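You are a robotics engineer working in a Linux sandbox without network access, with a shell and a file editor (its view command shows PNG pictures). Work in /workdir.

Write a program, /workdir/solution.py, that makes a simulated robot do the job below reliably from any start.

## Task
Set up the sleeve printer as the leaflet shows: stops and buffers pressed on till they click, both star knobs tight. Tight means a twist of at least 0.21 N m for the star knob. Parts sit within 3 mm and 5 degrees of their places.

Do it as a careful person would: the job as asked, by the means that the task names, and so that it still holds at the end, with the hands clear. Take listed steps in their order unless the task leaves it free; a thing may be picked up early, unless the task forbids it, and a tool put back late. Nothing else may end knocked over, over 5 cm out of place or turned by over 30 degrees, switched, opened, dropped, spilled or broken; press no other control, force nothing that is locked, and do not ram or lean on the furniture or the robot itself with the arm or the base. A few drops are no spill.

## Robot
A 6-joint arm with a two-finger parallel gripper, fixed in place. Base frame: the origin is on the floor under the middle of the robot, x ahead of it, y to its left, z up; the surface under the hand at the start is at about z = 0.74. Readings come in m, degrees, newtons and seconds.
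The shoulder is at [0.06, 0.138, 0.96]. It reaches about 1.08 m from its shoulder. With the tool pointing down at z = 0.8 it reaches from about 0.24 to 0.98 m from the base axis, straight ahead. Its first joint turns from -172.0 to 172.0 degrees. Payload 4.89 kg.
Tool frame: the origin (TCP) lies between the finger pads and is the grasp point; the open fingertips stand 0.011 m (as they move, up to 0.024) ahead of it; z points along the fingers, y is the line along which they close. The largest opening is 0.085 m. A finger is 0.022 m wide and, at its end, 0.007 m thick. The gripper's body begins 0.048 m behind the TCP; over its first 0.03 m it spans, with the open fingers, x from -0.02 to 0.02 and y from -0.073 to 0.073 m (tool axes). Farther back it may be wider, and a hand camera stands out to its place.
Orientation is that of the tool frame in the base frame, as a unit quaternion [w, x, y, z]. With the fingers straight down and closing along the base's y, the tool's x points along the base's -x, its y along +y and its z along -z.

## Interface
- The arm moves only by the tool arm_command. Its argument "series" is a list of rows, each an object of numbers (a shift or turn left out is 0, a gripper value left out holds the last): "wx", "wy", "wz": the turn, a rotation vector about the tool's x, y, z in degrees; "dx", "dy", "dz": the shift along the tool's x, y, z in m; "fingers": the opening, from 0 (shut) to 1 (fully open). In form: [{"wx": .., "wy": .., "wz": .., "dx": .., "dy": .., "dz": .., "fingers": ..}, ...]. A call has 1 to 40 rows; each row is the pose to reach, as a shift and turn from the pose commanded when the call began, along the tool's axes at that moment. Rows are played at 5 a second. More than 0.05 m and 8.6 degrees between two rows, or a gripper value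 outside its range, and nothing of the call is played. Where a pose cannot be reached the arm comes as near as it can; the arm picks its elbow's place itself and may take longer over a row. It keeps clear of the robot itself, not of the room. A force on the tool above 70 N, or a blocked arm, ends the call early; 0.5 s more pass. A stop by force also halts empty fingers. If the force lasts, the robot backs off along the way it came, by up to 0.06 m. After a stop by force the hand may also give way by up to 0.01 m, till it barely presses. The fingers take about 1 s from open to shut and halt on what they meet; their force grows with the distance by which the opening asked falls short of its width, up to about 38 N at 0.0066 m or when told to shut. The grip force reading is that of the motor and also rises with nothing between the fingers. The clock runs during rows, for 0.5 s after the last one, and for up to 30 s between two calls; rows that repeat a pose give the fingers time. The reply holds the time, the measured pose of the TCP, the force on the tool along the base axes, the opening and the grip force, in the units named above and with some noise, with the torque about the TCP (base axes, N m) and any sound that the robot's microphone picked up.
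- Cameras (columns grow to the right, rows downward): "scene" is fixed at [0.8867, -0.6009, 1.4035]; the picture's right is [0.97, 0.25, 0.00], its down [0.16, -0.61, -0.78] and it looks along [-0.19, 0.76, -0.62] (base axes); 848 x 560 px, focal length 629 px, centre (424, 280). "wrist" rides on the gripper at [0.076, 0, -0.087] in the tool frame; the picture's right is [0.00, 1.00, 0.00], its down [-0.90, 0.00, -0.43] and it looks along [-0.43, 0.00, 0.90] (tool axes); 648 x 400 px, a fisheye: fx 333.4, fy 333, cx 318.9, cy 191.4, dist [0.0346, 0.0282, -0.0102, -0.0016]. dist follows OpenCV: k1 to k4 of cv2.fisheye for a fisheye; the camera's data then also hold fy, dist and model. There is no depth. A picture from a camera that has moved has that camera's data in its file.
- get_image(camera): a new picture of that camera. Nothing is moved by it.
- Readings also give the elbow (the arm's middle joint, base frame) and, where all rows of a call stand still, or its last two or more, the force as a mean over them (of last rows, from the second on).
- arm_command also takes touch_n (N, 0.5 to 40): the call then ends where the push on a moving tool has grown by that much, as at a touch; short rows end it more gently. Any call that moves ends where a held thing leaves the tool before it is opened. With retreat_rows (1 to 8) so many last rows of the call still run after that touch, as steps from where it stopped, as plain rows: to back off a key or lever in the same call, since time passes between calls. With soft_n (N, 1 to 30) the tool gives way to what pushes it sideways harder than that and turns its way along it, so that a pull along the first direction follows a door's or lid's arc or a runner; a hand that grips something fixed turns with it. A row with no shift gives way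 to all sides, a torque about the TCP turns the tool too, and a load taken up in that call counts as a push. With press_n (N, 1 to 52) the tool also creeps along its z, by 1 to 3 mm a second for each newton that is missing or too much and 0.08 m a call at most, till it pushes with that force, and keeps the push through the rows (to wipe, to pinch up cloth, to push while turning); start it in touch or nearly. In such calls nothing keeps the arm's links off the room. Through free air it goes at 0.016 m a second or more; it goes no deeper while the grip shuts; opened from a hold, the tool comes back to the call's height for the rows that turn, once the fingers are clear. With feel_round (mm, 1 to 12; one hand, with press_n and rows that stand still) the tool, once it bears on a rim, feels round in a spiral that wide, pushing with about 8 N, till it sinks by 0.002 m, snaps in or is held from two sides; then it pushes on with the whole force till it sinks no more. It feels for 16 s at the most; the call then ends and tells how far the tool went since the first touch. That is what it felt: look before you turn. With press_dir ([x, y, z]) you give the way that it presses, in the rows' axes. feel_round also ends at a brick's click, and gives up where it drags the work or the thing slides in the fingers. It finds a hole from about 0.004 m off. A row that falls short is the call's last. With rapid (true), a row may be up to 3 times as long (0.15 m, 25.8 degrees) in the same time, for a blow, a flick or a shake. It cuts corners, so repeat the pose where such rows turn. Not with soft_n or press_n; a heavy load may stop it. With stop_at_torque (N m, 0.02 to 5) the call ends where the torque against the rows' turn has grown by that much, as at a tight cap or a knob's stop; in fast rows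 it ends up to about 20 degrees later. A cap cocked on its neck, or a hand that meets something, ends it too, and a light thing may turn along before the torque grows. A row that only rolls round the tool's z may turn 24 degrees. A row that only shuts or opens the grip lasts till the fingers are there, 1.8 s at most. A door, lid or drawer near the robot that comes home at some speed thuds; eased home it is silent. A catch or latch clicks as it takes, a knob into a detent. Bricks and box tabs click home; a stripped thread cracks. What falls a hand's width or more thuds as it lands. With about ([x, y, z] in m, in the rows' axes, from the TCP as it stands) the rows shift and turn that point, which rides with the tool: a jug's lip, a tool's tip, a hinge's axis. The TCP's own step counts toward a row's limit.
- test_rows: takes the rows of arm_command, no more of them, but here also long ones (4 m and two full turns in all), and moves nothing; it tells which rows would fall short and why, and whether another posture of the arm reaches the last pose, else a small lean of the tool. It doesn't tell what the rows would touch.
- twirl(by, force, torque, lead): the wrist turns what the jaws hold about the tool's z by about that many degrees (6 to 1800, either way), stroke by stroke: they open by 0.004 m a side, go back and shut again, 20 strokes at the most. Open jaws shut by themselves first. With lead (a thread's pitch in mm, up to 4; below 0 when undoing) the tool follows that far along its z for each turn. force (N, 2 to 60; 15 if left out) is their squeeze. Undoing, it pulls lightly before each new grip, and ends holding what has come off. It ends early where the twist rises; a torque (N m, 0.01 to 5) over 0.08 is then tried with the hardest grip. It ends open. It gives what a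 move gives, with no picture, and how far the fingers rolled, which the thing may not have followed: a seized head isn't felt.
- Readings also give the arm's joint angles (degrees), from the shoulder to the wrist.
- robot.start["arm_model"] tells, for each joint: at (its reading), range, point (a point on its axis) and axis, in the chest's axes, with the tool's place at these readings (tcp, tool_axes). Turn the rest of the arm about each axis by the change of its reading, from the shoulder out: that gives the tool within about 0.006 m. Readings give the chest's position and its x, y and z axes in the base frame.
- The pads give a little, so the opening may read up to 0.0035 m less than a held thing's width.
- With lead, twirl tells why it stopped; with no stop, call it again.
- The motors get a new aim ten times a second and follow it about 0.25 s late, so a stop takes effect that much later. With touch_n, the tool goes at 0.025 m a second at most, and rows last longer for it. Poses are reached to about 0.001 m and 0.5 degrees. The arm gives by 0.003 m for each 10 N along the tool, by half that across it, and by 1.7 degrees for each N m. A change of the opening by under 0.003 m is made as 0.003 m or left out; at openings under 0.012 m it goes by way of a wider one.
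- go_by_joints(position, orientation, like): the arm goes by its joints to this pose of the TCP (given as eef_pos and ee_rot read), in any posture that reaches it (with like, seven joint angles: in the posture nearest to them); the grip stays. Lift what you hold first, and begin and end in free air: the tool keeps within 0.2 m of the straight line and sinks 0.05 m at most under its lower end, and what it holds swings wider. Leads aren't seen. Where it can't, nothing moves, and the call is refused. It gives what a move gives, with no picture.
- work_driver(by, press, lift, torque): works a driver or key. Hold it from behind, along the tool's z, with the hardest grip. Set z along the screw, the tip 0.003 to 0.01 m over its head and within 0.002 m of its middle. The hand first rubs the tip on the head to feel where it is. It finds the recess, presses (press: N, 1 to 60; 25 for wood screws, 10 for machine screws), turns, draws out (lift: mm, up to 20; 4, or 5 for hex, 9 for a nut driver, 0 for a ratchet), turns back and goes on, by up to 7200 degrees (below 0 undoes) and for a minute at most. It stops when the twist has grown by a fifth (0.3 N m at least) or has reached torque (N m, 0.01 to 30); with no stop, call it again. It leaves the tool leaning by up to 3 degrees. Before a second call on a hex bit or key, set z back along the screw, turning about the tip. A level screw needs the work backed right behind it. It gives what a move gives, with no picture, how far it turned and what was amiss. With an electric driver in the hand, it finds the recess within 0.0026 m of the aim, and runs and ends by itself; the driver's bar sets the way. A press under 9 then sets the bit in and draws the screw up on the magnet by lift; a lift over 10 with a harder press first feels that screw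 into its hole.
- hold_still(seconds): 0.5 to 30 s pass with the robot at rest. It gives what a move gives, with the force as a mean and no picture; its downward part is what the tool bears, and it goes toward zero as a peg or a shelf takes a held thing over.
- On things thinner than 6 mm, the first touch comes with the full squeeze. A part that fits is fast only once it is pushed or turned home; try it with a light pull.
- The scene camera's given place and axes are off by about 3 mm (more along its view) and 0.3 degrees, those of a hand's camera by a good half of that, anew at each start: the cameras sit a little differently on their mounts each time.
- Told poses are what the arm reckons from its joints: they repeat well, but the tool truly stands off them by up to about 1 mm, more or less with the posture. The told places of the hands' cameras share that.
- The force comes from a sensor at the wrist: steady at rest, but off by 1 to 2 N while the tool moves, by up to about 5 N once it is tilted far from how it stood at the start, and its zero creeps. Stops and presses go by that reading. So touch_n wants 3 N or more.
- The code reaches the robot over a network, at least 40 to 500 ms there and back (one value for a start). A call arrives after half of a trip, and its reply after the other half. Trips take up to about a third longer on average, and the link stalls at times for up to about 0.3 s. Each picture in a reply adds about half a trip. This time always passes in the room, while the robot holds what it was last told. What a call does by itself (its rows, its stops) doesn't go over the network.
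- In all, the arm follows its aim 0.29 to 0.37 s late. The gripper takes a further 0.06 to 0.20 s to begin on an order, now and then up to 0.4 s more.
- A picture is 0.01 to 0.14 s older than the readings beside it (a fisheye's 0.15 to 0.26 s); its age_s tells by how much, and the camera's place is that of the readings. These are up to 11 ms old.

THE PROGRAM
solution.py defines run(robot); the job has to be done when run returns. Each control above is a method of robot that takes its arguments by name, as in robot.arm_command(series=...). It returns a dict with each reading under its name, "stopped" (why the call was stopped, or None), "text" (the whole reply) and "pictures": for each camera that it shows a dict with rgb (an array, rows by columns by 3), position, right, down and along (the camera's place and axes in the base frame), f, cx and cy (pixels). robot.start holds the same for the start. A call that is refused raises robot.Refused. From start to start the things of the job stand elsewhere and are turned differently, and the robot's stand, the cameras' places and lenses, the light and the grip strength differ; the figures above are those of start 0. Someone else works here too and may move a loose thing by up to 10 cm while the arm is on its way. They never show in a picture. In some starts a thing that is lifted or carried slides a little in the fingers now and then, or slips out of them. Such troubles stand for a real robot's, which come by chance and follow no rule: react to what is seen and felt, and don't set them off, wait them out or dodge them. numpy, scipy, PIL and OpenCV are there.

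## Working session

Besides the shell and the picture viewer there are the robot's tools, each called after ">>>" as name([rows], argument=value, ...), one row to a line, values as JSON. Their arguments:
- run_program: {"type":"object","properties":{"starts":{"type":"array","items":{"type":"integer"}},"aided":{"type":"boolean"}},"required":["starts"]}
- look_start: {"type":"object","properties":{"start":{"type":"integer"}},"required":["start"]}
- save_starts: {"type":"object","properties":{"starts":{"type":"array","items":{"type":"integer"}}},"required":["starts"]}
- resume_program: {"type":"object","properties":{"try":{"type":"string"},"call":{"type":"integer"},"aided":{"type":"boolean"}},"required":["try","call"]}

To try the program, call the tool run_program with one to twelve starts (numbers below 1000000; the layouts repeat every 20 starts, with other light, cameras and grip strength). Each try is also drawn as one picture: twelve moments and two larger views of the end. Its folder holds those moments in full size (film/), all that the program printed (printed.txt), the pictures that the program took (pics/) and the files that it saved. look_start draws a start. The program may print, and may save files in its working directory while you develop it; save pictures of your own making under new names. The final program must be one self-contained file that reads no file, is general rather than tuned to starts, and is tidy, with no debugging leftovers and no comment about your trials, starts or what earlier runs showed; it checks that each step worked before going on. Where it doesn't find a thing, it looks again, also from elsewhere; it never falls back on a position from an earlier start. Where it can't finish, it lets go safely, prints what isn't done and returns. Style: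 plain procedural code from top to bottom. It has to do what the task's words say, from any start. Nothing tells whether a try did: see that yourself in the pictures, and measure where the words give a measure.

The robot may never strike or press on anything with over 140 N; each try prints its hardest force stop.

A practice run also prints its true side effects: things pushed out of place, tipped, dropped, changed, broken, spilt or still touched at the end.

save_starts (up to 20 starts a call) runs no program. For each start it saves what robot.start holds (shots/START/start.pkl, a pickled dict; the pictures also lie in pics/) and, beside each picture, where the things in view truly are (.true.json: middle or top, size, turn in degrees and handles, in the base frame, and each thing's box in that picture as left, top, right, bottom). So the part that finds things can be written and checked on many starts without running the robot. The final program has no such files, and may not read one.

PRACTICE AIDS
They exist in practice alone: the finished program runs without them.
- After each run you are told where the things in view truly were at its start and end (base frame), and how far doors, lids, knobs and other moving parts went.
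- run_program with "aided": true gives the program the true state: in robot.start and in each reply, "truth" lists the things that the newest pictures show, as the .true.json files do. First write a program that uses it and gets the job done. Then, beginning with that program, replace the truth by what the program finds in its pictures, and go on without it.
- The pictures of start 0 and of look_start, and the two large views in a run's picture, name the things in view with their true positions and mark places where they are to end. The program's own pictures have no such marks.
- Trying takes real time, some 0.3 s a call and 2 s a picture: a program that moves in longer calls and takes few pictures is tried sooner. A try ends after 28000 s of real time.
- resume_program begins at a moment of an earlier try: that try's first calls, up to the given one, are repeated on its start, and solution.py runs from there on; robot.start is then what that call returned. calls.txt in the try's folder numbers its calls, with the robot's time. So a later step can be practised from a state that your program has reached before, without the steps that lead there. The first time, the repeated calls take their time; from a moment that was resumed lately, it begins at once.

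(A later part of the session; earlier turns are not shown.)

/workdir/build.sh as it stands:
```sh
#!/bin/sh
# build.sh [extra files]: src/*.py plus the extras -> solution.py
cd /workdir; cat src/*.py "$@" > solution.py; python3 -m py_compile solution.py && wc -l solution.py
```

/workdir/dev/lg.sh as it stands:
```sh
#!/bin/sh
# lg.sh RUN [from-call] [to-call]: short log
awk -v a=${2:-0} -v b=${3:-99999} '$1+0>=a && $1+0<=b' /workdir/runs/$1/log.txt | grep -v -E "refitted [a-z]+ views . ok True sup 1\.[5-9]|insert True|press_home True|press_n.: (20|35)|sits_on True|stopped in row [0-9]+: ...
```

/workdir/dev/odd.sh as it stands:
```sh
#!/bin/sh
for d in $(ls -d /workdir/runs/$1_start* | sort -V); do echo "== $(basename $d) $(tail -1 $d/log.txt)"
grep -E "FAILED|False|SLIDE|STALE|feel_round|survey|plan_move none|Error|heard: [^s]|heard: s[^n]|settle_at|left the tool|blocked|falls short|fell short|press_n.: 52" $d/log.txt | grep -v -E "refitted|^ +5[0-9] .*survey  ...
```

>>> run_program(starts=[457,560,561,562,563,564,565,566,567,568,569,570], aided=false)

```text
start 457: the program ran to its end; ended at 2336 s after 858 calls; force stops 0; side effects: none; picture: runs/041_start457/film.png
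truly, at the start (base frame, m): printer base middle [0.463, 0.145, 0.765], turned -45.0 degrees; printing bed middle [0.293, 0.306, 0.755], turned 42.0 degrees; orange screen middle [0.114, 0.453, 0.757], turned 164.0 degrees; clamp plate middle [0.618, -0.042, 0.75], turned 74.0 degrees; clamp plate middle [0.712, -0.139, 0.75], turned -12.0 degrees; small squeegee middle [0.756, 0.02, 0.788], turned -46.0 degrees; blank sleeve pack middle [0.757, -0.18, 0.756], turned 44.0 degrees; register stop middle [0.553, -0.122, 0.755], turned 134.0 degrees; register stop middle [0.66, -0.19, 0.755], turned 2.0 degrees; register stop middle [0.68, -0.102, 0.755], turned 47.0 degrees; rubber buffer middle [0.556, -0.057, 0.749], turned 60.0 degrees; rubber buffer middle [0.64, -0.157, 0.756], turned -67.0 degrees; star knob middle [0.662, 0.012, 0.758], turned -38.0 degrees; star knob middle [0.726, -0.049, 0.758], turned -180.0 degrees; press parts board middle [0.709, -0.103, 0.754], turned -46.0 degrees; hinge plate middle [0.543, 0.225, 0.787], turned to -0.0 degrees (shut 0.0, open 100.0)
truly, at the end (base frame, m): printer base middle [0.463, 0.145, 0.765], turned -45.0 degrees; orange screen middle [0.489, 0.172, 0.798], turned -45.0 degrees; clamp plate middle [0.47, 0.279, 0.814], turned 135.0 degrees; clamp plate middle [0.597, 0.152, 0.814], turned -45.0 degrees; small squeegee middle [0.482, -0.006, 0.809], turned -45.0 degrees; blank sleeve pack middle [0.36, 0.115, 0.777], turned -45.0 degrees; rubber buffer middle [0.534, 0.039, 0.777], turned 105.0 degrees; star knob middle [0.47, 0.279, 0.83], turned -66.0 degrees; star knob middle [0.598, 0.152, 0.83], turned 115.0 degrees; hinge plate middle [0.543, 0.225, 0.787], turned to -0.0 degrees (shut 0.0, open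 100.0); press parts board middle [0.709, -0.103, 0.754], turned -46.0 degrees
truly, parts that move: hinge plate turns from 0 (shut) to 100 (open) degrees: -0 at the start, -0 to -0 on the way, -0 at the end
The printer is set up.

start 560: the program ran to its end; ended at 2068 s after 709 calls; force stops 0; side effects: none; picture: runs/041_start560/film.png
truly, at the start (base frame, m): printer base middle [0.605, 0.216, 0.765], turned -45.0 degrees; printing bed middle [0.452, 0.429, 0.755], turned 52.0 degrees; orange screen middle [0.297, 0.562, 0.757], turned 46.0 degrees; clamp plate middle [0.977, 0.045, 0.75], turned -168.0 degrees; clamp plate middle [0.781, -0.099, 0.75], turned -75.0 degrees; small squeegee middle [0.887, 0.11, 0.788], turned -45.0 degrees; blank sleeve pack middle [0.914, -0.115, 0.756], turned -132.0 degrees; register stop middle [0.752, -0.157, 0.749], turned -117.0 degrees; register stop middle [0.88, -0.019, 0.755], turned -20.0 degrees; register stop middle [0.926, 0.014, 0.755], turned -175.0 degrees; rubber buffer middle [0.632, -0.057, 0.749], turned 141.0 degrees; rubber buffer middle [0.839, -0.035, 0.756], turned 159.0 degrees; star knob middle [0.817, 0.058, 0.758], turned -170.0 degrees; star knob middle [0.87, 0.028, 0.758], turned 135.0 degrees
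truly, at the end (base frame, m): printer base middle [0.605, 0.216, 0.765], turned -45.0 degrees; orange screen middle [0.632, 0.242, 0.798], turned -45.0 degrees; clamp plate middle [0.612, 0.35, 0.814], turned 135.0 degrees; clamp plate middle [0.739, 0.223, 0.814], turned -45.0 degrees; small squeegee middle [0.622, 0.064, 0.809], turned -45.0 degrees; blank sleeve pack middle [0.501, 0.186, 0.777], turned 135.0 degrees; star knob middle [0.612, 0.35, 0.83], turned 172.0 degrees; star knob middle [0.739, 0.223, 0.83], turned 114.0 degrees; press parts board middle [0.841, -0.014, 0.754], turned -45.0 degrees; hinge plate middle [0.684, 0.296, 0.787], turned to -0.0 degrees (shut 0.0, open 100.0)
truly, parts that move: hinge plate turns from 0 (shut) to 100 (open) degrees: -0 at the start, -0 to -0 on the way, -0 at the end
The printer is set up.

start 561: the program ran to its end; ended at 2171 s after 777 calls; force stops 0; side effects: none; picture: runs/041_start561/film.png
truly, at the start (base frame, m): printer base middle [0.675, 0.145, 0.765], turned -45.0 degrees; printing bed middle [0.512, 0.343, 0.755], turned 47.0 degrees; orange screen middle [0.36, 0.424, 0.757], turned 47.0 degrees; clamp plate middle [0.814, -0.039, 0.75], turned -25.0 degrees; clamp plate middle [0.847, -0.091, 0.75], turned -160.0 degrees; small squeegee middle [0.958, 0.039, 0.788], turned -45.0 degrees; blank sleeve pack middle [0.96, -0.161, 0.756], turned 45.0 degrees; register stop middle [1.036, -0.028, 0.755], turned -11.0 degrees; register stop middle [0.814, -0.151, 0.755], turned -99.0 degrees; register stop middle [0.839, -0.2, 0.755], turned -159.0 degrees; rubber buffer middle [0.748, -0.154, 0.75], turned 38.0 degrees; rubber buffer middle [0.87, -0.158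, 0.756], turned 161.0 degrees; star knob middle [0.859, 0.001, 0.758], turned -149.0 degrees; star knob middle [0.924, -0.03, 0.758], turned -64.0 degrees
truly, at the end (base frame, m): printer base middle [0.675, 0.145, 0.765], turned -45.0 degrees; orange screen middle [0.702, 0.172, 0.798], turned -45.0 degrees; clamp plate middle [0.683, 0.28, 0.814], turned -45.0 degrees; clamp plate middle [0.809, 0.153, 0.814], turned 135.0 degrees; small squeegee middle [0.694, -0.007, 0.809], turned -45.0 degrees; blank sleeve pack middle [0.572, 0.115, 0.777], turned -45.0 degrees; star knob middle [0.683, 0.28, 0.83], turned -126.0 degrees; star knob middle [0.81, 0.152, 0.83], turned -125.0 degrees; hinge plate middle [0.755, 0.225, 0.787], turned to -0.0 degrees (shut 0.0, open 100.0); press parts board middle [0.912, -0.085, 0.754], turned -45.0 degrees
truly, parts that move: hinge plate turns from 0 (shut) to 100 (open) degrees: -0 at the start, -0 to -0 on the way, -0 at the end
The printer is set up.

start 562: the program ran to its end; ended at 2060 s after 770 calls; force stops 0; side effects: none; picture: runs/041_start562/film.png
truly, at the start (base frame, m): printer base middle [0.64, 0.039, 0.765], turned -45.0 degrees; printing bed middle [0.457, 0.244, 0.755], turned 33.0 degrees; orange screen middle [0.336, 0.396, 0.757], turned -136.0 degrees; clamp plate middle [0.816, -0.152, 0.75], turned -43.0 degrees; clamp plate middle [0.874, -0.207, 0.75], turned -43.0 degrees; small squeegee middle [0.928, -0.077, 0.788], turned -43.0 degrees; blank sleeve pack middle [1.008, -0.244, 0.756], turned 18.0 degrees; register stop middle [0.744, -0.236, 0.755], turned -32.0 degrees; register stop middle [0.945, -0.162, 0.755], turned -46.0 degrees; register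 stop middle [0.798, -0.297, 0.755], turned 127.0 degrees; rubber buffer middle [0.796, -0.187, 0.756], turned -176.0 degrees; rubber buffer middle [0.842, -0.275, 0.756], turned 107.0 degrees; star knob middle [0.855, -0.119, 0.758], turned 92.0 degrees; star knob middle [0.891, -0.156, 0.758], turned 143.0 degrees
truly, at the end (base frame, m): printer base middle [0.64, 0.039, 0.765], turned -45.0 degrees; orange screen middle [0.667, 0.065, 0.798], turned -45.0 degrees; clamp plate middle [0.647, 0.173, 0.814], turned -45.0 degrees; clamp plate middle [0.774, 0.046, 0.814], turned -45.0 degrees; small squeegee middle [0.659, -0.112, 0.809], turned -45.0 degrees; blank sleeve pack middle [0.537, 0.009, 0.777], turned -45.0 degrees; rubber buffer middle [0.711, -0.067, 0.777], turned 116.0 degrees; star knob middle [0.647, 0.174, 0.83], turned 175.0 degrees; star knob middle [0.774, 0.046, 0.83], turned 115.0 degrees; hinge plate middle [0.72, 0.119, 0.787], turned to -0.0 degrees (shut 0.0, open 100.0); press parts board middle [0.886, -0.202, 0.754], turned -43.0 degrees
truly, parts that move: hinge plate turns from 0 (shut) to 100 (open) degrees: -0 at the start, -0 to -0 on the way, -0 at the end
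The printer is set up.

start 563: the program ran to its end; ended at 2170 s after 794 calls; force stops 0; side effects: none; picture: runs/041_start563/film.png
truly, at the start (base frame, m): printer base middle [0.569, 0.11, 0.765], turned -45.0 degrees; printing bed middle [0.428, 0.311, 0.755], turned 49.0 degrees; orange screen middle [0.245, 0.416, 0.757], turned 84.0 degrees; clamp plate middle [0.733, -0.084, 0.75], turned -47.0 degrees; clamp plate middle [0.788, -0.142, 0.75], turned -47.0 degrees; small squeegee middle [0.85, -0.015, 0.788], turned -47.0 degrees; blank sleeve pack middle [0.833, -0.253, 0.756], turned -143.0 degrees; register stop middle [0.651, -0.116, 0.755], turned -74.0 degrees; register stop middle [0.712, -0.17, 0.755], turned -93.0 degrees; register stop middle [0.794, -0.096, 0.755], turned 119.0 degrees; rubber buffer middle [0.945, -0.091, 0.756], turned -180.0 degrees; rubber buffer middle [0.838, -0.164, 0.756], turned 136.0 degrees; star knob middle [0.773, -0.022, 0.758], turned -160.0 degrees; star knob middle [0.882, -0.089, 0.758], turned -154.0 degrees; press parts board middle [0.8, -0.138, 0.754], turned -47.0 degrees
truly, at the end (base frame, m): printer base middle [0.569, 0.11, 0.765], turned -45.0 degrees; orange screen middle [0.596, 0.137, 0.798], turned -45.0 degrees; clamp plate middle [0.577, 0.244, 0.814], turned -45.0 degrees; clamp plate middle [0.704, 0.117, 0.814], turned -45.0 degrees; small squeegee middle [0.587, -0.042, 0.809], turned -45.0 degrees; blank sleeve pack middle [0.466, 0.08, 0.777], turned 135.0 degrees; rubber buffer middle [0.64, 0.004, 0.777], turned 179.0 degrees; rubber buffer middle [0.463, 0.181, 0.777], turned 163.0 degrees; star knob middle [0.577, 0.244, 0.83], turned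 174.0 degrees; star knob middle [0.704, 0.117, 0.83], turned -126.0 degrees; press parts board middle [0.8, -0.138, 0.754], turned -47.0 degrees
truly, parts that move: hinge plate turns from 0 (shut) to 100 (open) degrees: -0 at the start, -0 to -0 on the way, -0 at the end
The printer is set up.

start 564: the program ran to its end; ended at 2267 s after 818 calls; force stops 0; side effects: none; picture: runs/041_start564/film.png
truly, at the start (base frame, m): printer base middle [0.675, 0.145, 0.765], turned -45.0 degrees; printing bed middle [0.535, 0.336, 0.755], turned 47.0 degrees; orange screen middle [0.385, 0.508, 0.757], turned 106.0 degrees; clamp plate middle [0.885, 0.045, 0.75], turned 119.0 degrees; clamp plate middle [0.922, -0.099, 0.75], turned -82.0 degrees; small squeegee middle [0.958, 0.039, 0.788], turned -45.0 degrees; blank sleeve pack middle [0.96, -0.161, 0.756], turned 45.0 degrees; register stop middle [1.018, -0.016, 0.755], turned -30.0 degrees; register stop middle [0.839, -0.187, 0.755], turned -16.0 degrees; register stop middle [0.865, -0.143, 0.755], turned 12.0 degrees; rubber buffer middle [0.775, -0.18, 0.75], turned -126.0 degrees; rubber buffer middle [0.815, -0.117, 0.756], turned 48.0 degrees; star knob middle [0.751, -0.117, 0.758], turned 35.0 degrees; star knob middle [0.924, -0.012, 0.758], turned -70.0 degrees; hinge plate middle [0.755, 0.225, 0.787], turned to -0.0 degrees (shut 0.0, open 100.0); screen board middle [0.467, 0.398, 0.743], turned -43.0 degrees
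truly, at the end (base frame, m): printer base middle [0.675, 0.145, 0.765], turned -45.0 degrees; orange screen middle [0.702, 0.171, 0.798], turned -45.0 degrees; clamp plate middle [0.683, 0.28, 0.814], turned 135.0 degrees; clamp plate middle [0.81, 0.152, 0.814], turned -45.0 degrees; small squeegee middle [0.693, -0.006, 0.809], turned -45.0 degrees; blank sleeve pack middle [0.572, 0.115, 0.777], turned -45.0 degrees; rubber buffer middle [0.746, 0.039, 0.777], turned -151.0 degrees; rubber buffer middle [0.569, 0.216, 0.777], turned 79.0 degrees; star knob middle [0.81, 0.152, 0.83], turned 55.0 degrees; star knob middle [0.683, 0.28, 0.83], turned -125.0 degrees; press parts board middle [0.912, -0.085, 0.754], turned -45.0 degrees
truly, parts that move: hinge plate turns from 0 (shut) to 100 (open) degrees: -0 at the start, -0 to -0 on the way, -0 at the end
The printer is set up.

start 565: the program ran to its end; ended at 2193 s after 706 calls; force stops 0; side effects: none; picture: runs/041_start565/film.png
truly, at the start (base frame, m): printer base middle [0.65, 0.046, 0.765], turned 133.0 degrees; printing bed middle [0.524, 0.316, 0.755], turned 46.0 degrees; orange screen middle [0.432, 0.481, 0.757], turned 54.0 degrees; clamp plate middle [0.844, -0.104, 0.75], turned -45.0 degrees; clamp plate middle [0.9, -0.161, 0.75], turned -45.0 degrees; small squeegee middle [0.958, -0.032, 0.788], turned -45.0 degrees; blank sleeve pack middle [0.933, -0.251, 0.756], turned 36.0 degrees; register stop middle [0.757, -0.177, 0.755], turned 135.0 degrees; register stop middle [0.821, -0.217, 0.755], turned -47.0 degrees; register stop middle [1.006, -0.115, 0.755], turned -156.0 degrees; rubber buffer middle [0.831, -0.158, 0.756], turned 147.0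 degrees; rubber buffer middle [0.791, -0.231, 0.756], turned 39.0 degrees; star knob middle [0.887, -0.06, 0.758], turned 135.0 degrees; star knob middle [0.94, -0.113, 0.758], turned 135.0 degrees; hinge plate middle [0.567, -0.031, 0.787], turned to -0.0 degrees (shut 0.0, open 100.0)
truly, at the end (base frame, m): printer base middle [0.65, 0.046, 0.765], turned 133.0 degrees; orange screen middle [0.622, 0.019, 0.798], turned 133.0 degrees; clamp plate middle [0.637, -0.088, 0.814], turned -47.0 degrees; clamp plate middle [0.516, 0.043, 0.814], turned -47.0 degrees; small squeegee middle [0.637, 0.198, 0.809], turned -47.0 degrees; blank sleeve pack middle [0.754, 0.072, 0.777], turned -47.0 degrees; register stop middle [0.719, -0.083, 0.777], turned 115.0 degrees; star knob middle [0.638, -0.088, 0.83], turned 53.0 degrees; star knob middle [0.515, 0.043, 0.83], turned 114.0 degrees; hinge plate middle [0.567, -0.031, 0.787], turned to -0.0 degrees (shut 0.0, open 100.0); printer leaflet middle [0.919, 0.275, 0.873], turned -54.0 degrees; screen board middle [0.458, 0.381, 0.743], turned -44.0 degrees
truly, parts that move: hinge plate turns from 0 (shut) to 100 (open) degrees: -0 at the start, -0 to -0 on the way, -0 at the end
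The printer is set up.

start 566: the program ran to its end; ended at 2331 s after 733 calls; force stops 0; side effects: none; picture: runs/041_start566/film.png
truly, at the start (base frame, m): printer base middle [0.64, 0.11, 0.765], turned -45.0 degrees; printing bed middle [0.502, 0.301, 0.755], turned 44.0 degrees; orange screen middle [0.405, 0.4, 0.757], turned 44.0 degrees; clamp plate middle [0.808, -0.069, 0.75], turned -45.0 degrees; clamp plate middle [0.878, -0.158, 0.75], turned 133.0 degrees; small squeegee middle [0.923, 0.004, 0.788], turned -45.0 degrees; blank sleeve pack middle [1.013, -0.143, 0.756], turned -142.0 degrees; register stop middle [0.855, -0.015, 0.755], turned 126.0 degrees; register stop middle [0.759, -0.179, 0.755], turned 135.0 degrees; register stop middle [0.829, -0.206, 0.755], turned 176.0 degrees; rubber buffer middle [0.699, -0.186, 0.749], turned 134.0 degrees; rubber buffer middle [0.82, -0.139, 0.756], turned -49.0 degrees; star knob middle [0.761, -0.116, 0.758], turned 62.0 degrees; star knob middle [0.928, -0.077, 0.758], turned 70.0 degrees; hinge plate middle [0.72, 0.189, 0.787], turned to -0.0 degrees (shut 0.0, open 100.0); press parts board middle [0.877, -0.12, 0.754], turned -45.0 degrees
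truly, at the end (base frame, m): printer base middle [0.64, 0.11, 0.765], turned -45.0 degrees; orange screen middle [0.668, 0.136, 0.798], turned -45.0 degrees; clamp plate middle [0.647, 0.244, 0.814], turned -45.0 degrees; clamp plate middle [0.775, 0.117, 0.814], turned 135.0 degrees; small squeegee middle [0.659, -0.042, 0.809], turned -45.0 degrees; blank sleeve pack middle [0.537, 0.079, 0.777], turned 135.0 degrees; rubber buffer middle [0.711, 0.004, 0.777], turned -42.0 degrees; star knob middle [0.647, 0.244, 0.83], turned 56.0 degrees; star knob middle [0.775, 0.117, 0.83], turned -7.0 degrees; press parts board middle [0.877, -0.12, 0.754], turned -45.0 degrees; hinge plate middle [0.72, 0.189, 0.787], turned to -0.0 degrees (shut 0.0, open 100.0)
truly, parts that move: hinge plate turns from 0 (shut) to 100 (open) degrees: -0 at the start, -0 to -0 on the way, -0 at the end
The printer is set up.

start 567: the program ran to its end; ended at 1961 s after 730 calls; force stops 0; side effects: none; picture: runs/041_start567/film.png
truly, at the start (base frame, m): printer base middle [0.64, 0.18, 0.765], turned -45.0 degrees; printing bed middle [0.458, 0.393, 0.755], turned 46.0 degrees; orange screen middle [0.36, 0.49, 0.757], turned 46.0 degrees; clamp plate middle [1.015, 0.009, 0.75], turned 83.0 degrees; clamp plate middle [0.829, -0.112, 0.75], turned 168.0 degrees; small squeegee middle [0.923, 0.074, 0.788], turned -45.0 degrees; blank sleeve pack middle [0.925, -0.126, 0.756], turned 45.0 degrees; register stop middle [0.789, -0.204, 0.749], turned 160.0 degrees; register stop middle [0.783, -0.131, 0.755], turned -139.0 degrees; register stop middle [0.868, -0.043, 0.755], turned 48.0 degrees; rubber buffer middle [0.807, 0.016, 0.756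], turned 122.0 degrees; rubber buffer middle [0.798, -0.069, 0.756], turned 135.0 degrees; star knob middle [0.851, 0.068, 0.758], turned -101.0 degrees; star knob middle [0.88, 0.016, 0.758], turned 114.0 degrees; screen board middle [0.393, 0.458, 0.743], turned -44.0 degrees; hinge plate middle [0.72, 0.26, 0.787], turned to -0.0 degrees (shut 0.0, open 100.0)
truly, at the end (base frame, m): printer base middle [0.64, 0.18, 0.765], turned -45.0 degrees; orange screen middle [0.668, 0.207, 0.798], turned -45.0 degrees; clamp plate middle [0.775, 0.187, 0.814], turned 135.0 degrees; clamp plate middle [0.648, 0.315, 0.814], turned 135.0 degrees; small squeegee middle [0.658, 0.029, 0.809], turned -45.0 degrees; blank sleeve pack middle [0.537, 0.151, 0.777], turned -45.0 degrees; rubber buffer middle [0.534, 0.251, 0.777], turned 142.0 degrees; rubber buffer middle [0.711, 0.075, 0.777], turned 148.0 degrees; star knob middle [0.647, 0.315, 0.83], turned -126.0 degrees; star knob middle [0.775, 0.188, 0.83], turned 56.0 degrees; press parts board middle [0.877, -0.05, 0.754], turned -45.0 degrees
truly, parts that move: hinge plate turns from 0 (shut) to 100 (open) degrees: -0 at the start, -0 to -0 on the way, -0 at the end
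The printer is set up.

start 568: the program ran to its end; ended at 2206 s after 834 calls; force stops 0; side effects: none; picture: runs/041_start568/film.png
truly, at the start (base frame, m): printer base middle [0.499, 0.18, 0.765], turned -45.0 degrees; printing bed middle [0.306, 0.351, 0.755], turned 40.0 degrees; orange screen middle [0.177, 0.515, 0.757], turned -81.0 degrees; clamp plate middle [0.62, 0.001, 0.75], turned -50.0 degrees; clamp plate middle [0.723, -0.054, 0.75], turned -45.0 degrees; small squeegee middle [0.781, 0.074, 0.788], turned -45.0 degrees; blank sleeve pack middle [0.766, -0.149, 0.756], turned 43.0 degrees; register stop middle [0.537, -0.091, 0.749], turned 133.0 degrees; register stop middle [0.617, -0.108, 0.755], turned 135.0 degrees; register stop middle [0.703, -0.092, 0.755], turned -60.0 degrees; rubber buffer middle [0.614, -0.057, 0.756], turned 70.0 degrees; rubber buffer middle [0.744, -0.098, 0.756], turned 33.0 degrees; star knob middle [0.743, 0.045, 0.758], turned 112.0 degrees; star knob middle [0.801, -0.021, 0.758], turned 88.0 degrees; press parts board middle [0.735, -0.05, 0.754], turned -45.0 degrees
truly, at the end (base frame, m): printer base middle [0.498, 0.18, 0.765], turned -45.0 degrees; orange screen middle [0.525, 0.207, 0.798], turned -45.0 degrees; clamp plate middle [0.505, 0.315, 0.814], turned -45.0 degrees; clamp plate middle [0.633, 0.188, 0.814], turned -45.0 degrees; small squeegee middle [0.517, 0.029, 0.809], turned -45.0 degrees; blank sleeve pack middle [0.395, 0.151, 0.777], turned -45.0 degrees; star knob middle [0.505, 0.315, 0.83], turned 54.0 degrees; star knob middle [0.633, 0.188, 0.83], turned 55.0 degrees; press parts board middle [0.735, -0.049, 0.754], turned -45.0 degrees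; hinge plate middle [0.578, 0.26, 0.787], turned to -0.0 degrees (shut 0.0, open 100.0)
truly, parts that move: hinge plate turns from 0 (shut) to 100 (open) degrees: -0 at the start, -0 to -0 on the way, -0 at the end
The printer is set up.

start 569: the program ran to its end; ended at 2268 s after 815 calls; force stops 0; side effects: none; picture: runs/041_start569/film.png
truly, at the start (base frame, m): printer base middle [0.605, 0.145, 0.765], turned -45.0 degrees; printing bed middle [0.413, 0.33, 0.755], turned 43.0 degrees; orange screen middle [0.308, 0.408, 0.757], turned -143.0 degrees; clamp plate middle [0.83, -0.247, 0.75], turned -87.0 degrees; clamp plate middle [0.823, -0.068, 0.75], turned -48.0 degrees; small squeegee middle [0.887, 0.039, 0.788], turned -45.0 degrees; blank sleeve pack middle [0.957, -0.142, 0.756], turned 93.0 degrees; register stop middle [0.762, -0.054, 0.755], turned 99.0 degrees; register stop middle [0.723, -0.144, 0.755], turned 135.0 degrees; register stop middle [0.761, -0.181, 0.755], turned 135.0 degrees; rubber buffer middle [0.677, -0.048, 0.752], turned 25.0 degrees; rubber buffer middle [0.792, -0.134, 0.756], turned -172.0 degrees; star knob middle [0.795, 0.025, 0.758], turned 163.0 degrees; star knob middle [0.87, -0.042, 0.758], turned 135.0 degrees; hinge plate middle [0.684, 0.225, 0.787], turned to -0.0 degrees (shut 0.0, open 100.0); printer leaflet middle [0.815, 0.393, 0.873], turned -49.0 degrees
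truly, at the end (base frame, m): printer base middle [0.604, 0.145, 0.765], turned -45.0 degrees; orange screen middle [0.631, 0.172, 0.798], turned -45.0 degrees; clamp plate middle [0.739, 0.153, 0.814], turned -45.0 degrees; clamp plate middle [0.612, 0.28, 0.814], turned -45.0 degrees; small squeegee middle [0.623, -0.006, 0.809], turned -45.0 degrees; blank sleeve pack middle [0.502, 0.116, 0.777], turned 135.0 degrees; rubber buffer middle [0.676, 0.039, 0.777], turned 37.0 degrees; rubber buffer middle [0.499, 0.216, 0.777], turned -142.0 degrees; star knob middle [0.612, 0.28, 0.83], turned 164.0 degrees; star knob middle [0.739, 0.152, 0.83], turned 114.0 degrees; press parts board middle [0.841, -0.085, 0.754], turned -45.0 degrees
truly, parts that move: hinge plate turns from 0 (shut) to 100 (open) degrees: -0 at the start, -0 to -0 on the way, -0 at the end
The printer is set up.

start 570: the program ran to its end; ended at 2711 s after 938 calls; force stops 0; side effects: none; picture: runs/041_start570/film.png
truly, at the start (base frame, m): printer base middle [0.605, 0.286, 0.765], turned -45.0 degrees; printing bed middle [0.441, 0.483, 0.755], turned 44.0 degrees; orange screen middle [0.338, 0.673, 0.757], turned -151.0 degrees; clamp plate middle [0.749, 0.111, 0.75], turned 27.0 degrees; clamp plate middle [0.829, 0.052, 0.75], turned -45.0 degrees; small squeegee middle [0.887, 0.18, 0.788], turned -45.0 degrees; blank sleeve pack middle [0.89, -0.02, 0.756], turned 45.0 degrees; register stop middle [0.68, 0.066, 0.755], turned -152.0 degrees; register stop middle [0.93, 0.117, 0.755], turned 48.0 degrees; register stop middle [0.793, -0.028, 0.755], turned 6.0 degrees; rubber buffer middle [0.782, 0.199, 0.749], turned 40.0 degrees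; rubber buffer middle [0.776, 0.023, 0.756], turned -113.0 degrees; star knob middle [0.817, 0.152, 0.758], turned 135.0 degrees; star knob middle [0.903, 0.076, 0.758], turned 147.0 degrees; screen board middle [0.377, 0.548, 0.743], turned -46.0 degrees
truly, at the end (base frame, m): printer base middle [0.604, 0.286, 0.765], turned -45.0 degrees; orange screen middle [0.631, 0.313, 0.798], turned -45.0 degrees; clamp plate middle [0.612, 0.421, 0.814], turned -45.0 degrees; clamp plate middle [0.739, 0.294, 0.814], turned -45.0 degrees; small squeegee middle [0.624, 0.135, 0.809], turned -45.0 degrees; blank sleeve pack middle [0.502, 0.256, 0.777], turned -45.0 degrees; rubber buffer middle [0.676, 0.181, 0.777], turned 30.0 degrees; rubber buffer middle [0.499, 0.357, 0.777], turned -68.0 degrees; star knob middle [0.612, 0.421, 0.83], turned 115.0 degrees; star knob middle [0.739, 0.294, 0.83], turned 175.0 degrees; press parts board middle [0.841, 0.057, 0.754], turned -45.0 degrees
truly, parts that move: hinge plate turns from 0 (shut) to 100 (open) degrees: -0 at the start, -0 to -0 on the way, -0 at the end
The printer is set up.
```

```bash
cd /workdir; W=150 dev/odd.sh 041 | grep -v -E "settle_at True|measure [a-z]+ False|plan_move none"; grep -h -E "follow_base|twisted True|press_n.: 9" runs/041_*/log.txt | sed -E 's/ +/ /g' | cut -c1-170
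```

```text
== 041_start457  858  2336 end; real 2135 cpu 134
 209 507 reach_for FAILED [ 0. -0.1 -40.1][ 0. 0.1 -0.3] 
 209 507 pick False w 30.4 F [0.2, 0.1, 0.2] 
 268 654 survey missing [] (33s)
 710 1845 twisted False [-90.3 100.3 69.1][-0. 0. 0.2] 
 785 2170 twisted False [89.7 99.8 69.6][ 0. -0. -0.4] 
== 041_start560  709  2067 end; real 1907 cpu 80
 571 1574 twisted False [-89.4 100.4 69.4][-0. -0. 0.2] 
 644 1907 twisted False [ 89.6 100.3 70. ][ 0. 0. -0.5] 
== 041_start561  777  2171 end; real 1983 cpu 99
 313 774 reach_for FAILED [ -0.1 -0.2 -39.7][ 0.1 0.1 -0.1] 
 313 774 pick False w 29.5 F [0.4, 0.0, 0.0] 
 372 914 survey missing [] (22s)
 625 1665 twisted False [-90.3 100.1 69.3][ 0. -0. 0.1] 
 699 1994 twisted False [ 89.1 100.5 69.5][-0. 0. -0.5] 
== 041_start562  770  2060 end; real 1909 cpu 102
 260 615 reach_for FAILED [ -0.1 -0. -39.1][0.2 0. 0.1] 
 260 615 pick False w 30.4 F [0.8, 0.1, 1.0] 
 317 731 survey missing [] (15s)
 629 1586 twisted False [-89.8 100.6 70.3][-0. 0. -0.8] 
 696 1896 twisted False [89.7 99.9 70.2][-0. 0. -0.2] 
== 041_start563  794  2170 end; real 1987 cpu 86
 124 302 FEEL z 0.7955 F [-0.5, 0.7, 1.0] w 0.0175 went: [-0.0002, -0.0006, -0.0088] :it sank and bears again, or is held from two sides; the commande
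 560 1481 twisted False [-89.8 100.5 69.5][ 0. 0. -0.3] 
 585 1535 reach_for FAILED [ 0.2 0.1 -39.9][ 0.2 -0.3 0.1] 
 585 1535 pick False w 42.7 F [-0.5, 2.9, -1.2] 
 643 1660 survey missing [] (8s)
 725 2008 twisted False [ 89.9 100.2 70.1][-0. -0. 0.7] 
 747 2062 SLIDE pack True [0. 0. 6.4] -0.0 
== 041_start564  818  2267 end; real 2034 cpu 107
 78 194 SLIDE bed True [0.4 0. 3.3] 3.0 
 458 1110 pick False w 36.0 F [-0.8, -0.2, -0.3] 
 516 1256 survey missing [] (29s)
 551 1339 SLIDE plate True [-0. 0. 3.] -0.0 
 673 1774 twisted False [-90.1 100.5 69. ][0. 0. 0.] 
 744 2098 twisted False [ 90. 100.2 69.8][-0. -0. -0.2] 
== 041_start565  706  2192 end; real 1987 cpu 86
 559 1651 twisted False [-89.4 100.6 69.9][ 0. -0. 0.4] 
 635 2002 twisted False [89.8 99.9 69.1][ 0. -0. 0.] 
== 041_start566  733  2330 end; real 2043 cpu 78
 586 1776 twisted False [-90.1 100. 69.5][ 0. -0. -0.6] 
 659 2130 twisted False [ 89.9 100. 69.1][ 0. -0. -0.3] 
== 041_start567  730  1961 end; real 1817 cpu 71
 584 1488 twisted False [-89.4 100.2 69.4][-0. -0. 0.5] 
 659 1805 twisted False [ 89.9 100.4 69.7][ 0. 0. -0.8] 
== 041_start568  834  2206 end; real 2015 cpu 94
 326 763 SLIDE buffer True [-0. 0. 2.8] -0.0 
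 504 1163 {} z 0.8524 F [0.2, -0.4, -0.1] w 0.0 stopped in row 6: the held thing left the tool; the commanded pose is now the measured one
 504 1163 travel FAILED goal [632.7 188.3 870. ][ -68.6 -166.2 0. ] at [683.4 51.6 852.4][ -69.8 -165.8 0.2] 
 504 1163 insert False [132.4 -61.2 17.7][-0.1 -0.1 -0.8] 
 564 1292 survey missing [] (13s)
 687 1723 twisted False [-90.7 99.6 70.2][-0. -0. 0.] 
 762 2046 twisted False [ 89.5 100.2 70.2][ 0. 0. -0.4] 
 787 2102 SLIDE pack True [ 0. -0. 4.7] -0.0 
== 041_start569  815  2268 end; real 2097 cpu 116
 563 1363 measure knob True [794.3 25.8 757. ] tilt 0.0 STALE 
 599 1450 survey missing [] (16s)
 673 1778 twisted False [-90.5 100.6 69.2][ 0. 0. -0.4] 
 744 2101 twisted False [ 89.5 100.5 69.6][ 0. 0. -0.9] 
== 041_start570  938  2711 end; real 2320 cpu 127
 164 434 reach_for FAILED [ -0. -0.3 -39.9][-0.1 0. -0.1] 
 164 434 pick False w 29.5 F [0.0, 0.0, 0.0] 
 222 573 survey missing [] (14s)
 710 1982 twisted False [-90.3 100.6 69.9][ 0. 0. -0.3] 
 780 2319 twisted False [ 90.1 100.3 69.1][-0. -0. 0.2] 
 799 2372 {} z 0.8344 F [-0.2, -0.3, 0.1] w 0.0407 heard: thud | stopped in row 14: the held thing left the tool; the commanded pose is now the measur
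 799 2372 travel FAILED goal [501.5 256.1 811.6][ -68.8 -166.2 0.1] at [779.9 57.5 834.4][ 26.3 -178.1 0.9] 
 799 2372 insert False [337.7 55.9 42. ][-0.4 -0.4 61.8] 
 856 2507 survey missing [] (8s)
 416 951 > arm_command {'press_n': 9} z 0.7963 F [-2.5, 0.0, 9.5] T [0.07, 0.12, 0.0] w 0.018 
 123 299 > arm_command {'press_n': 9} z 0.8041 F [-3.5, 0.4, 10.3] T [-0.17, -0.06, 0.0] w 0.0175 
 124 302 > arm_command {'press_n': 9, 'feel_round': 3} z 0.7955 F [-0.5, 0.7, 1.0] T [-0.13, 0.04, 0.01] w 0.0175 the tool went since the first touch: [-0.0002, -0.0006, 
 149 361 follow_base now [569. 109.7 739.3][ -0.1 0.1 -45.1] [569.0, 109.65] -45.13 
 397 959 > arm_command {'press_n': 9} z 0.8165 F [-2.9, 1.7, 6.8] T [-0.24, -0.21, 0.01] w 0.0248 
 429 1042 follow_base now [675.3 144.8 739.8][ 0. -0. -45.] [675.29, 144.83] -45.03 
 125 353 > arm_command {'press_n': 9} z 0.7953 F [-2.9, 0.0, 10.8] T [-0.09, 0.04, 0.01] w 0.0175 
 121 283 > arm_command {'press_n': 9} z 0.7955 F [-3.4, -0.6, 10.3] T [-0.03, -0.07, -0.01] w 0.0177 
```

```bash
cd /workdir && W=200 dev/lg.sh 041_start564 370 560 | grep -v other | head -50
```

```text
 374 902 slide screen True [-0. 0. -0.2] -0.0 
 375 910 let_go at [0.4 0.1 0.7][-0.1 -0.1 0. ] F [-1.0, -0.3, -1.7]
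 386 934 refitted screen views 3 ok True sup 1.46 share 0.88 n 820 col 0.59 moved 0.8 
 386 934 measure screen True [702.5 171. 798.3] tilt 0.0 
 386 934 install ======== screen done 
 399 959 measure plate True [885.4 45.1 750.2] tilt 1.2 
 399 959 plan_move none 
 399 959 plan_move none 
 399 959 plan_move none 
 405 984 > arm_command {'press_n': 6} z 0.7789 F [-1.3, 2.0, 7.1] T [0.02, -0.11, 0.01] w 0.0 
 429 1042 follow_base now [675.3 144.8 739.8][ 0. -0. -45.] [675.29, 144.83] -45.03 
 437 1060 refitted plate views 3 ok False sup 0.91 share 0.58 n 173 col 0.13 moved 8.1 
 437 1060 measure plate False [682.7 279.5 813.4] tilt 0.0 
 450 1086 measure plate True [853.6 -10.9 750.3] tilt 0.0 
 450 1086 plan_move tip [0. 0. 1.5] w 24 open 36 lean 0/0 roll 50/58 to [-90. 100.5 69. ] 
 458 1110 pick False w 36.0 F [-0.8, -0.2, -0.3] 
 467 1132 refitted plate views 3 ok False sup 0.87 share 0.56 n 173 col 0.13 moved 8.8 
 467 1132 measure plate False [682.7 279.5 813.4] tilt 0.0 
 480 1158 refitted plate views 3 ok False sup -0.00 share 0.30 n 169 col 0.11 moved 10.0 
 480 1158 measure plate False [853.6 -10.9 750.3] tilt 0.0 
 516 1256 survey missing [] (29s)
 524 1279 refitted plate views 3 ok False sup 0.81 share 0.50 n 180 col 0.13 moved 7.1 
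 524 1279 measure plate False [682.7 279.5 813.4] tilt 0.0 
 537 1305 measure plate True [875.4 -63.5 749.8] tilt 0.0 
 537 1305 plan_move tip [0. 0. 1.5] w 24 open 36 lean 0/0 roll 47/58 to [-90. 100.5 69. ] 
 546 1330 pick True w 24.0 F [-1.5, -0.5, -0.7] off [-0.2 -0. 0.1][-0. -0.1 0. ] first 0.84 
 551 1339 SLIDE plate True [-0. 0. 3.] -0.0 
 552 1344 let_go at [ 0.1 0.3 -0.2][-0. -0.1 -0.1] F [-1.0, -0.7, 0.8]
```

View /workdir/runs/041_start570/film.png

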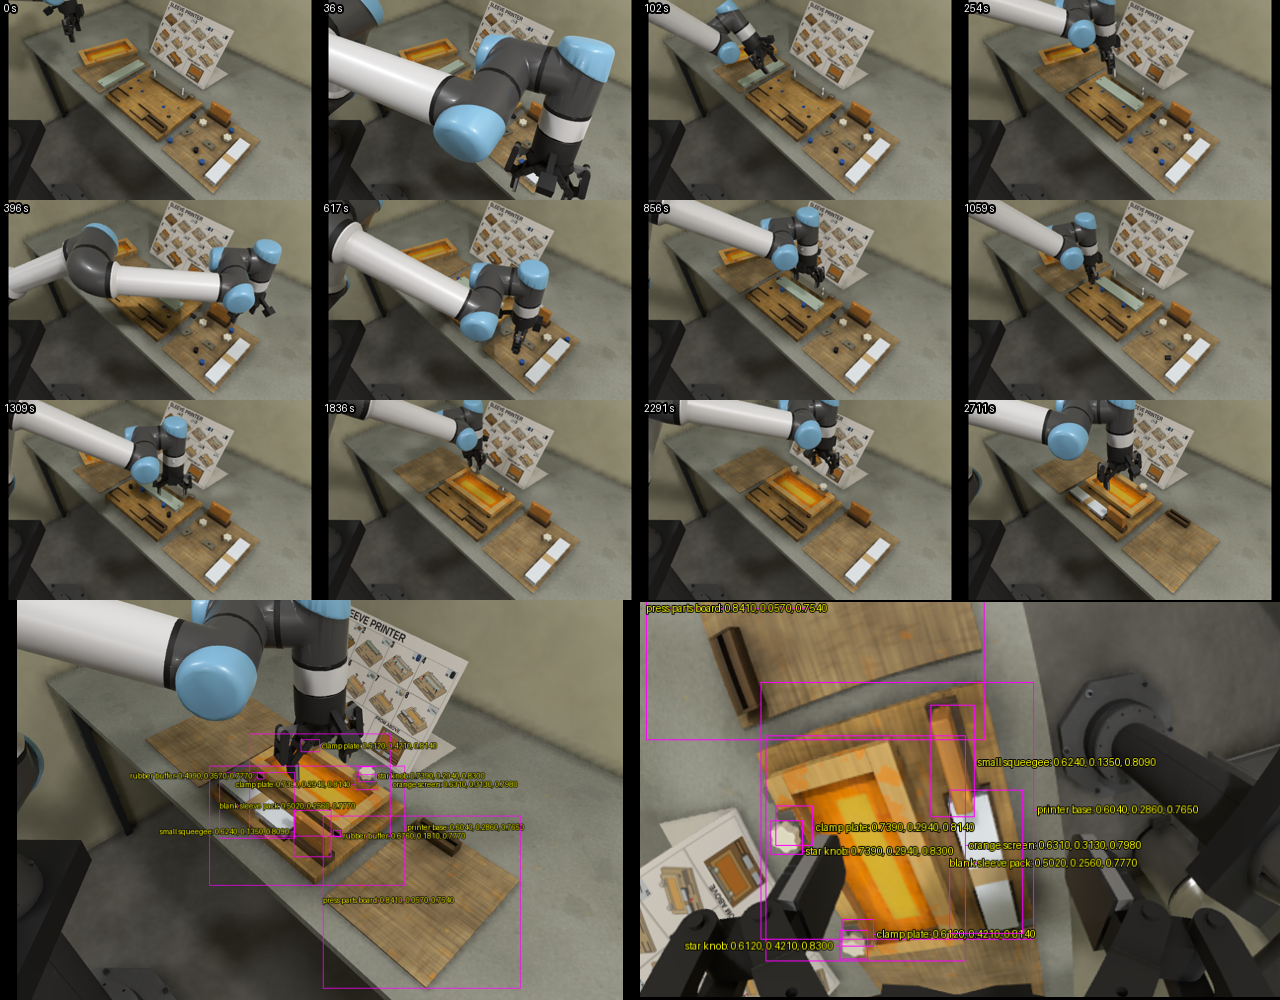

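```bash
cd /workdir && ./build.sh && cp solution.py v/final_a.py
python3 - <<'E'
import ast,re
s=open('/workdir/solution.py').read(); t=ast.parse(s)
names=[n.name for n in t.body if isinstance(n,(ast.FunctionDef,ast.ClassDef))]+[x.id for n in t.body if isinstance(n,ast.Assign) for x in n.targets if isinstance(x,ast.Name)]
print('unused:',[n for n in names if len(re.findall(r'\b'+n+r'\b',s))<2])
print('dups:',[n for n in set(names) if names.count(n)>1])
print('max len',max(map(len,s.split('\n'))))
E
grep -n -E "open\(|pickle|truth|DEV|print\(|TODO|start [0-9]|trial" solution.py; grep -n "#" solution.py | grep -v "# ----"; sed -n '/^# -* the job/,$p' solution.py
```

```text
1728 solution.py
unused: ['run']
dups: []
max len 110
1720:        print("The printer is set up.")
1722:        print(f"Stopped because {trouble}. Not done:", ", ".join(kind for kind, _ in steps))
82:# The least and the greatest tone of each colour: log(red / green), log(blue / green) and
83:# log(green), all against the grey of the table.
316:PINHOLE = (1 / 3, 2 / 15, 17 / 315, 62 / 2835)  # a plain lens, written as a fisheye's series
472:# Large parts are easily taken to lie shifted along their edges, or turned by these angles.
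1165:# For each kind, the pairs of faces to grip: a frame midway between their lower edges with y across
1166:# them, the width between them, their half length and height, and a penalty. The bed and the
1167:# screen are held off their middles, so that the camera sees one of their holes.
1295:        yield lying_rests(part, (45, 0, 0), (0, 180), 44)  # from there it falls flat
1364:# For each kind: how far above its seat it is lined up, and how far above its seat it comes
1365:# to rest before it is pressed or screwed home.
1410:    # The pads centre the part and square it up; the rest stays as it was measured.
1540:        if tilt_of(plan["target"]) > 25:  # should this lead nowhere, another place is tried next
1609:# The leaflet's steps: each part's kind and its seat in the base's frame.
# ---------------------------------------------------------------- the job

# The leaflet's steps: each part's kind and its seat in the base's frame.
STEPS = ([("bed", (0, 38, DECK))] + [("stop", (*pin, DECK)) for pin in STOP_PINS]
         + [("buffer", (*pin, DECK)) for pin in BUFFER_PINS] + [("screen", (0, 38, HINGE_TOP))]
         + [("plate", (*stud, HINGE_TOP + 22)) for stud in STUDS]
         + [("knob", (*stud, HINGE_TOP + 31)) for stud in STUDS]
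         + [("pack", (*CRADLE, DECK)), ("squeegee", (*SLOT, DECK + 2.2))])


def seat_at(place):
    return state["base"]["pose"] @ pose(place)


def sits_on(part, seat, rest=0.0):
    """Whether a part is on its seat, at most so far above it."""
    model = SHAPES[part["kind"]]
    x, y, z = placed(inv(seat), middle_of(part)) - UP * model["size"][2] / 2
    turn = min(angle_between(frame[:3, 0], part["pose"][:3, 0]) for frame in alike_poses(seat, part["kind"]))
    tilt = tilt_of(part["pose"])
    square = turn < 2.5 and tilt < 3.5 if model["alike"] >= 180 else tilt < 8
    return square and np.hypot(x, y) < 2.4 and -2.5 < z < rest + 2


def is_listed(part):
    return any(norm(middle_of(other) - middle_of(part)) < 12 for other in things_of(part["kind"]))


def look_on_seat(kind, seat):
    """Lists a part that has got away if it has fallen onto its seat or next to it."""
    part = {"kind": kind, "pose": moved(seat, UP * ENTRIES[kind][1])}
    found = not is_listed(part) and measure(part, 1.2 if kind == "plate" else 1.35)
    if found and not is_listed(part):
        state["things"].append(part)


def locate(kind, seat):
    """The loose part of this kind that is nearest to the seat, freshly measured."""
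    for again in range(7):
        if again:
            survey()
        if missing(kind) or state["misses"]:
            look_on_seat(kind, seat)
        loose = [part for part in things_of(kind) if "seat" not in part]
        part = min(loose, key=lambda part: norm(middle_of(part) - seat[:3, 3]), default=None)
        if part and measure(part) and (not state["stale"] or sits_on(part, seat, ENTRIES[kind][1])):
            return part
    raise Unfinished(f"no loose {kind} was found")


def plate_under(seat):
    return min(things_of("plate"), key=lambda plate: norm(middle_of(plate) - seat[:3, 3]))


def knocked(plate):
    """Whether a plate has come off its seat since it was put on."""
    return measure(plate) and not sits_on(plate, seat_at(plate["seat"]))


def twisted(plate):
    """Whether a plate has been turned along with its knob."""
    pictures, seat = look_around(middle_of(plate), 230, 3), seat_at(plate["seat"])
    fits = [fit({**plate, "pose": moved(seat, turn=UP * turn)}, pictures, (1, 1, 0.5, 0, 0, 6),
                (6, 4, 2, 1.5), others=others_than(plate)) for turn in range(-80, 100, 10)]
    seen = max(fits, key=lambda one: one["share"])
    plate["pose"] = seen["pose"]
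    return seen["share"] > 0.5 and 3.2 < angle_between(seen["pose"][:3, 0], seat[:3, 0]) < 176.8


def install(kind, place):
    """Carries out one step and checks it."""
    state["clicks"], state["misses"], tight = 0, [], False
    for attempt in range(20):
        if state["nudged"] or attempt % 6 == 5:
            follow_base()
        seat = seat_at(place)
        part = locate(kind, seat)
        plate = plate_under(seat) if kind == "knob" else None
        if not sits_on(part, seat, ENTRIES[kind][1]):
            state["clicks"], tight = 0, False
            if plate and knocked(plate):
                install("plate", plate.pop("seat"))
            else:
                move(part, seat)
        elif plate and not (tight and sits_on(part, seat)):
            tight = tighten(part, seat)
        elif plate and twisted(plate):
            tight = False
            if slacken(part, seat):
                straighten(plate, seat_at(plate["seat"]))
        elif kind not in PLUGS or state["clicks"] or press_home(part, seat):
            part["seat"] = place
            return
    raise Unfinished(f"the {kind} would not go on")


def begin(robot):
    state.clear()
    state.update(robot=robot, things=[], load=None, homes={}, clicks=0, surveys=-1, stale=False, nudged=False,
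                 table=TABLE, chance=np.random.default_rng(0))
    note(robot.start)
    state["mount"] = inv(state["tool"]) @ told_camera(robot.start["pictures"]["wrist"])
    state["grey"] = None


def run(robot):
    begin(robot)
    steps = list(STEPS)
    try:
        survey(find_base())
        while steps:
            install(*steps[0])
            steps.pop(0)
        print("The printer is set up.")
    except (Unfinished, robot.Refused) as trouble:
        print(f"Stopped because {trouble}. Not done:", ", ".join(kind for kind, _ in steps))
        if state["load"]:
            put_aside(state["load"], state["load"]["pose"])
    rise()
    if in_reach(moved(state["tool"], UP * 80)):
        shift_by(UP * 80)
```

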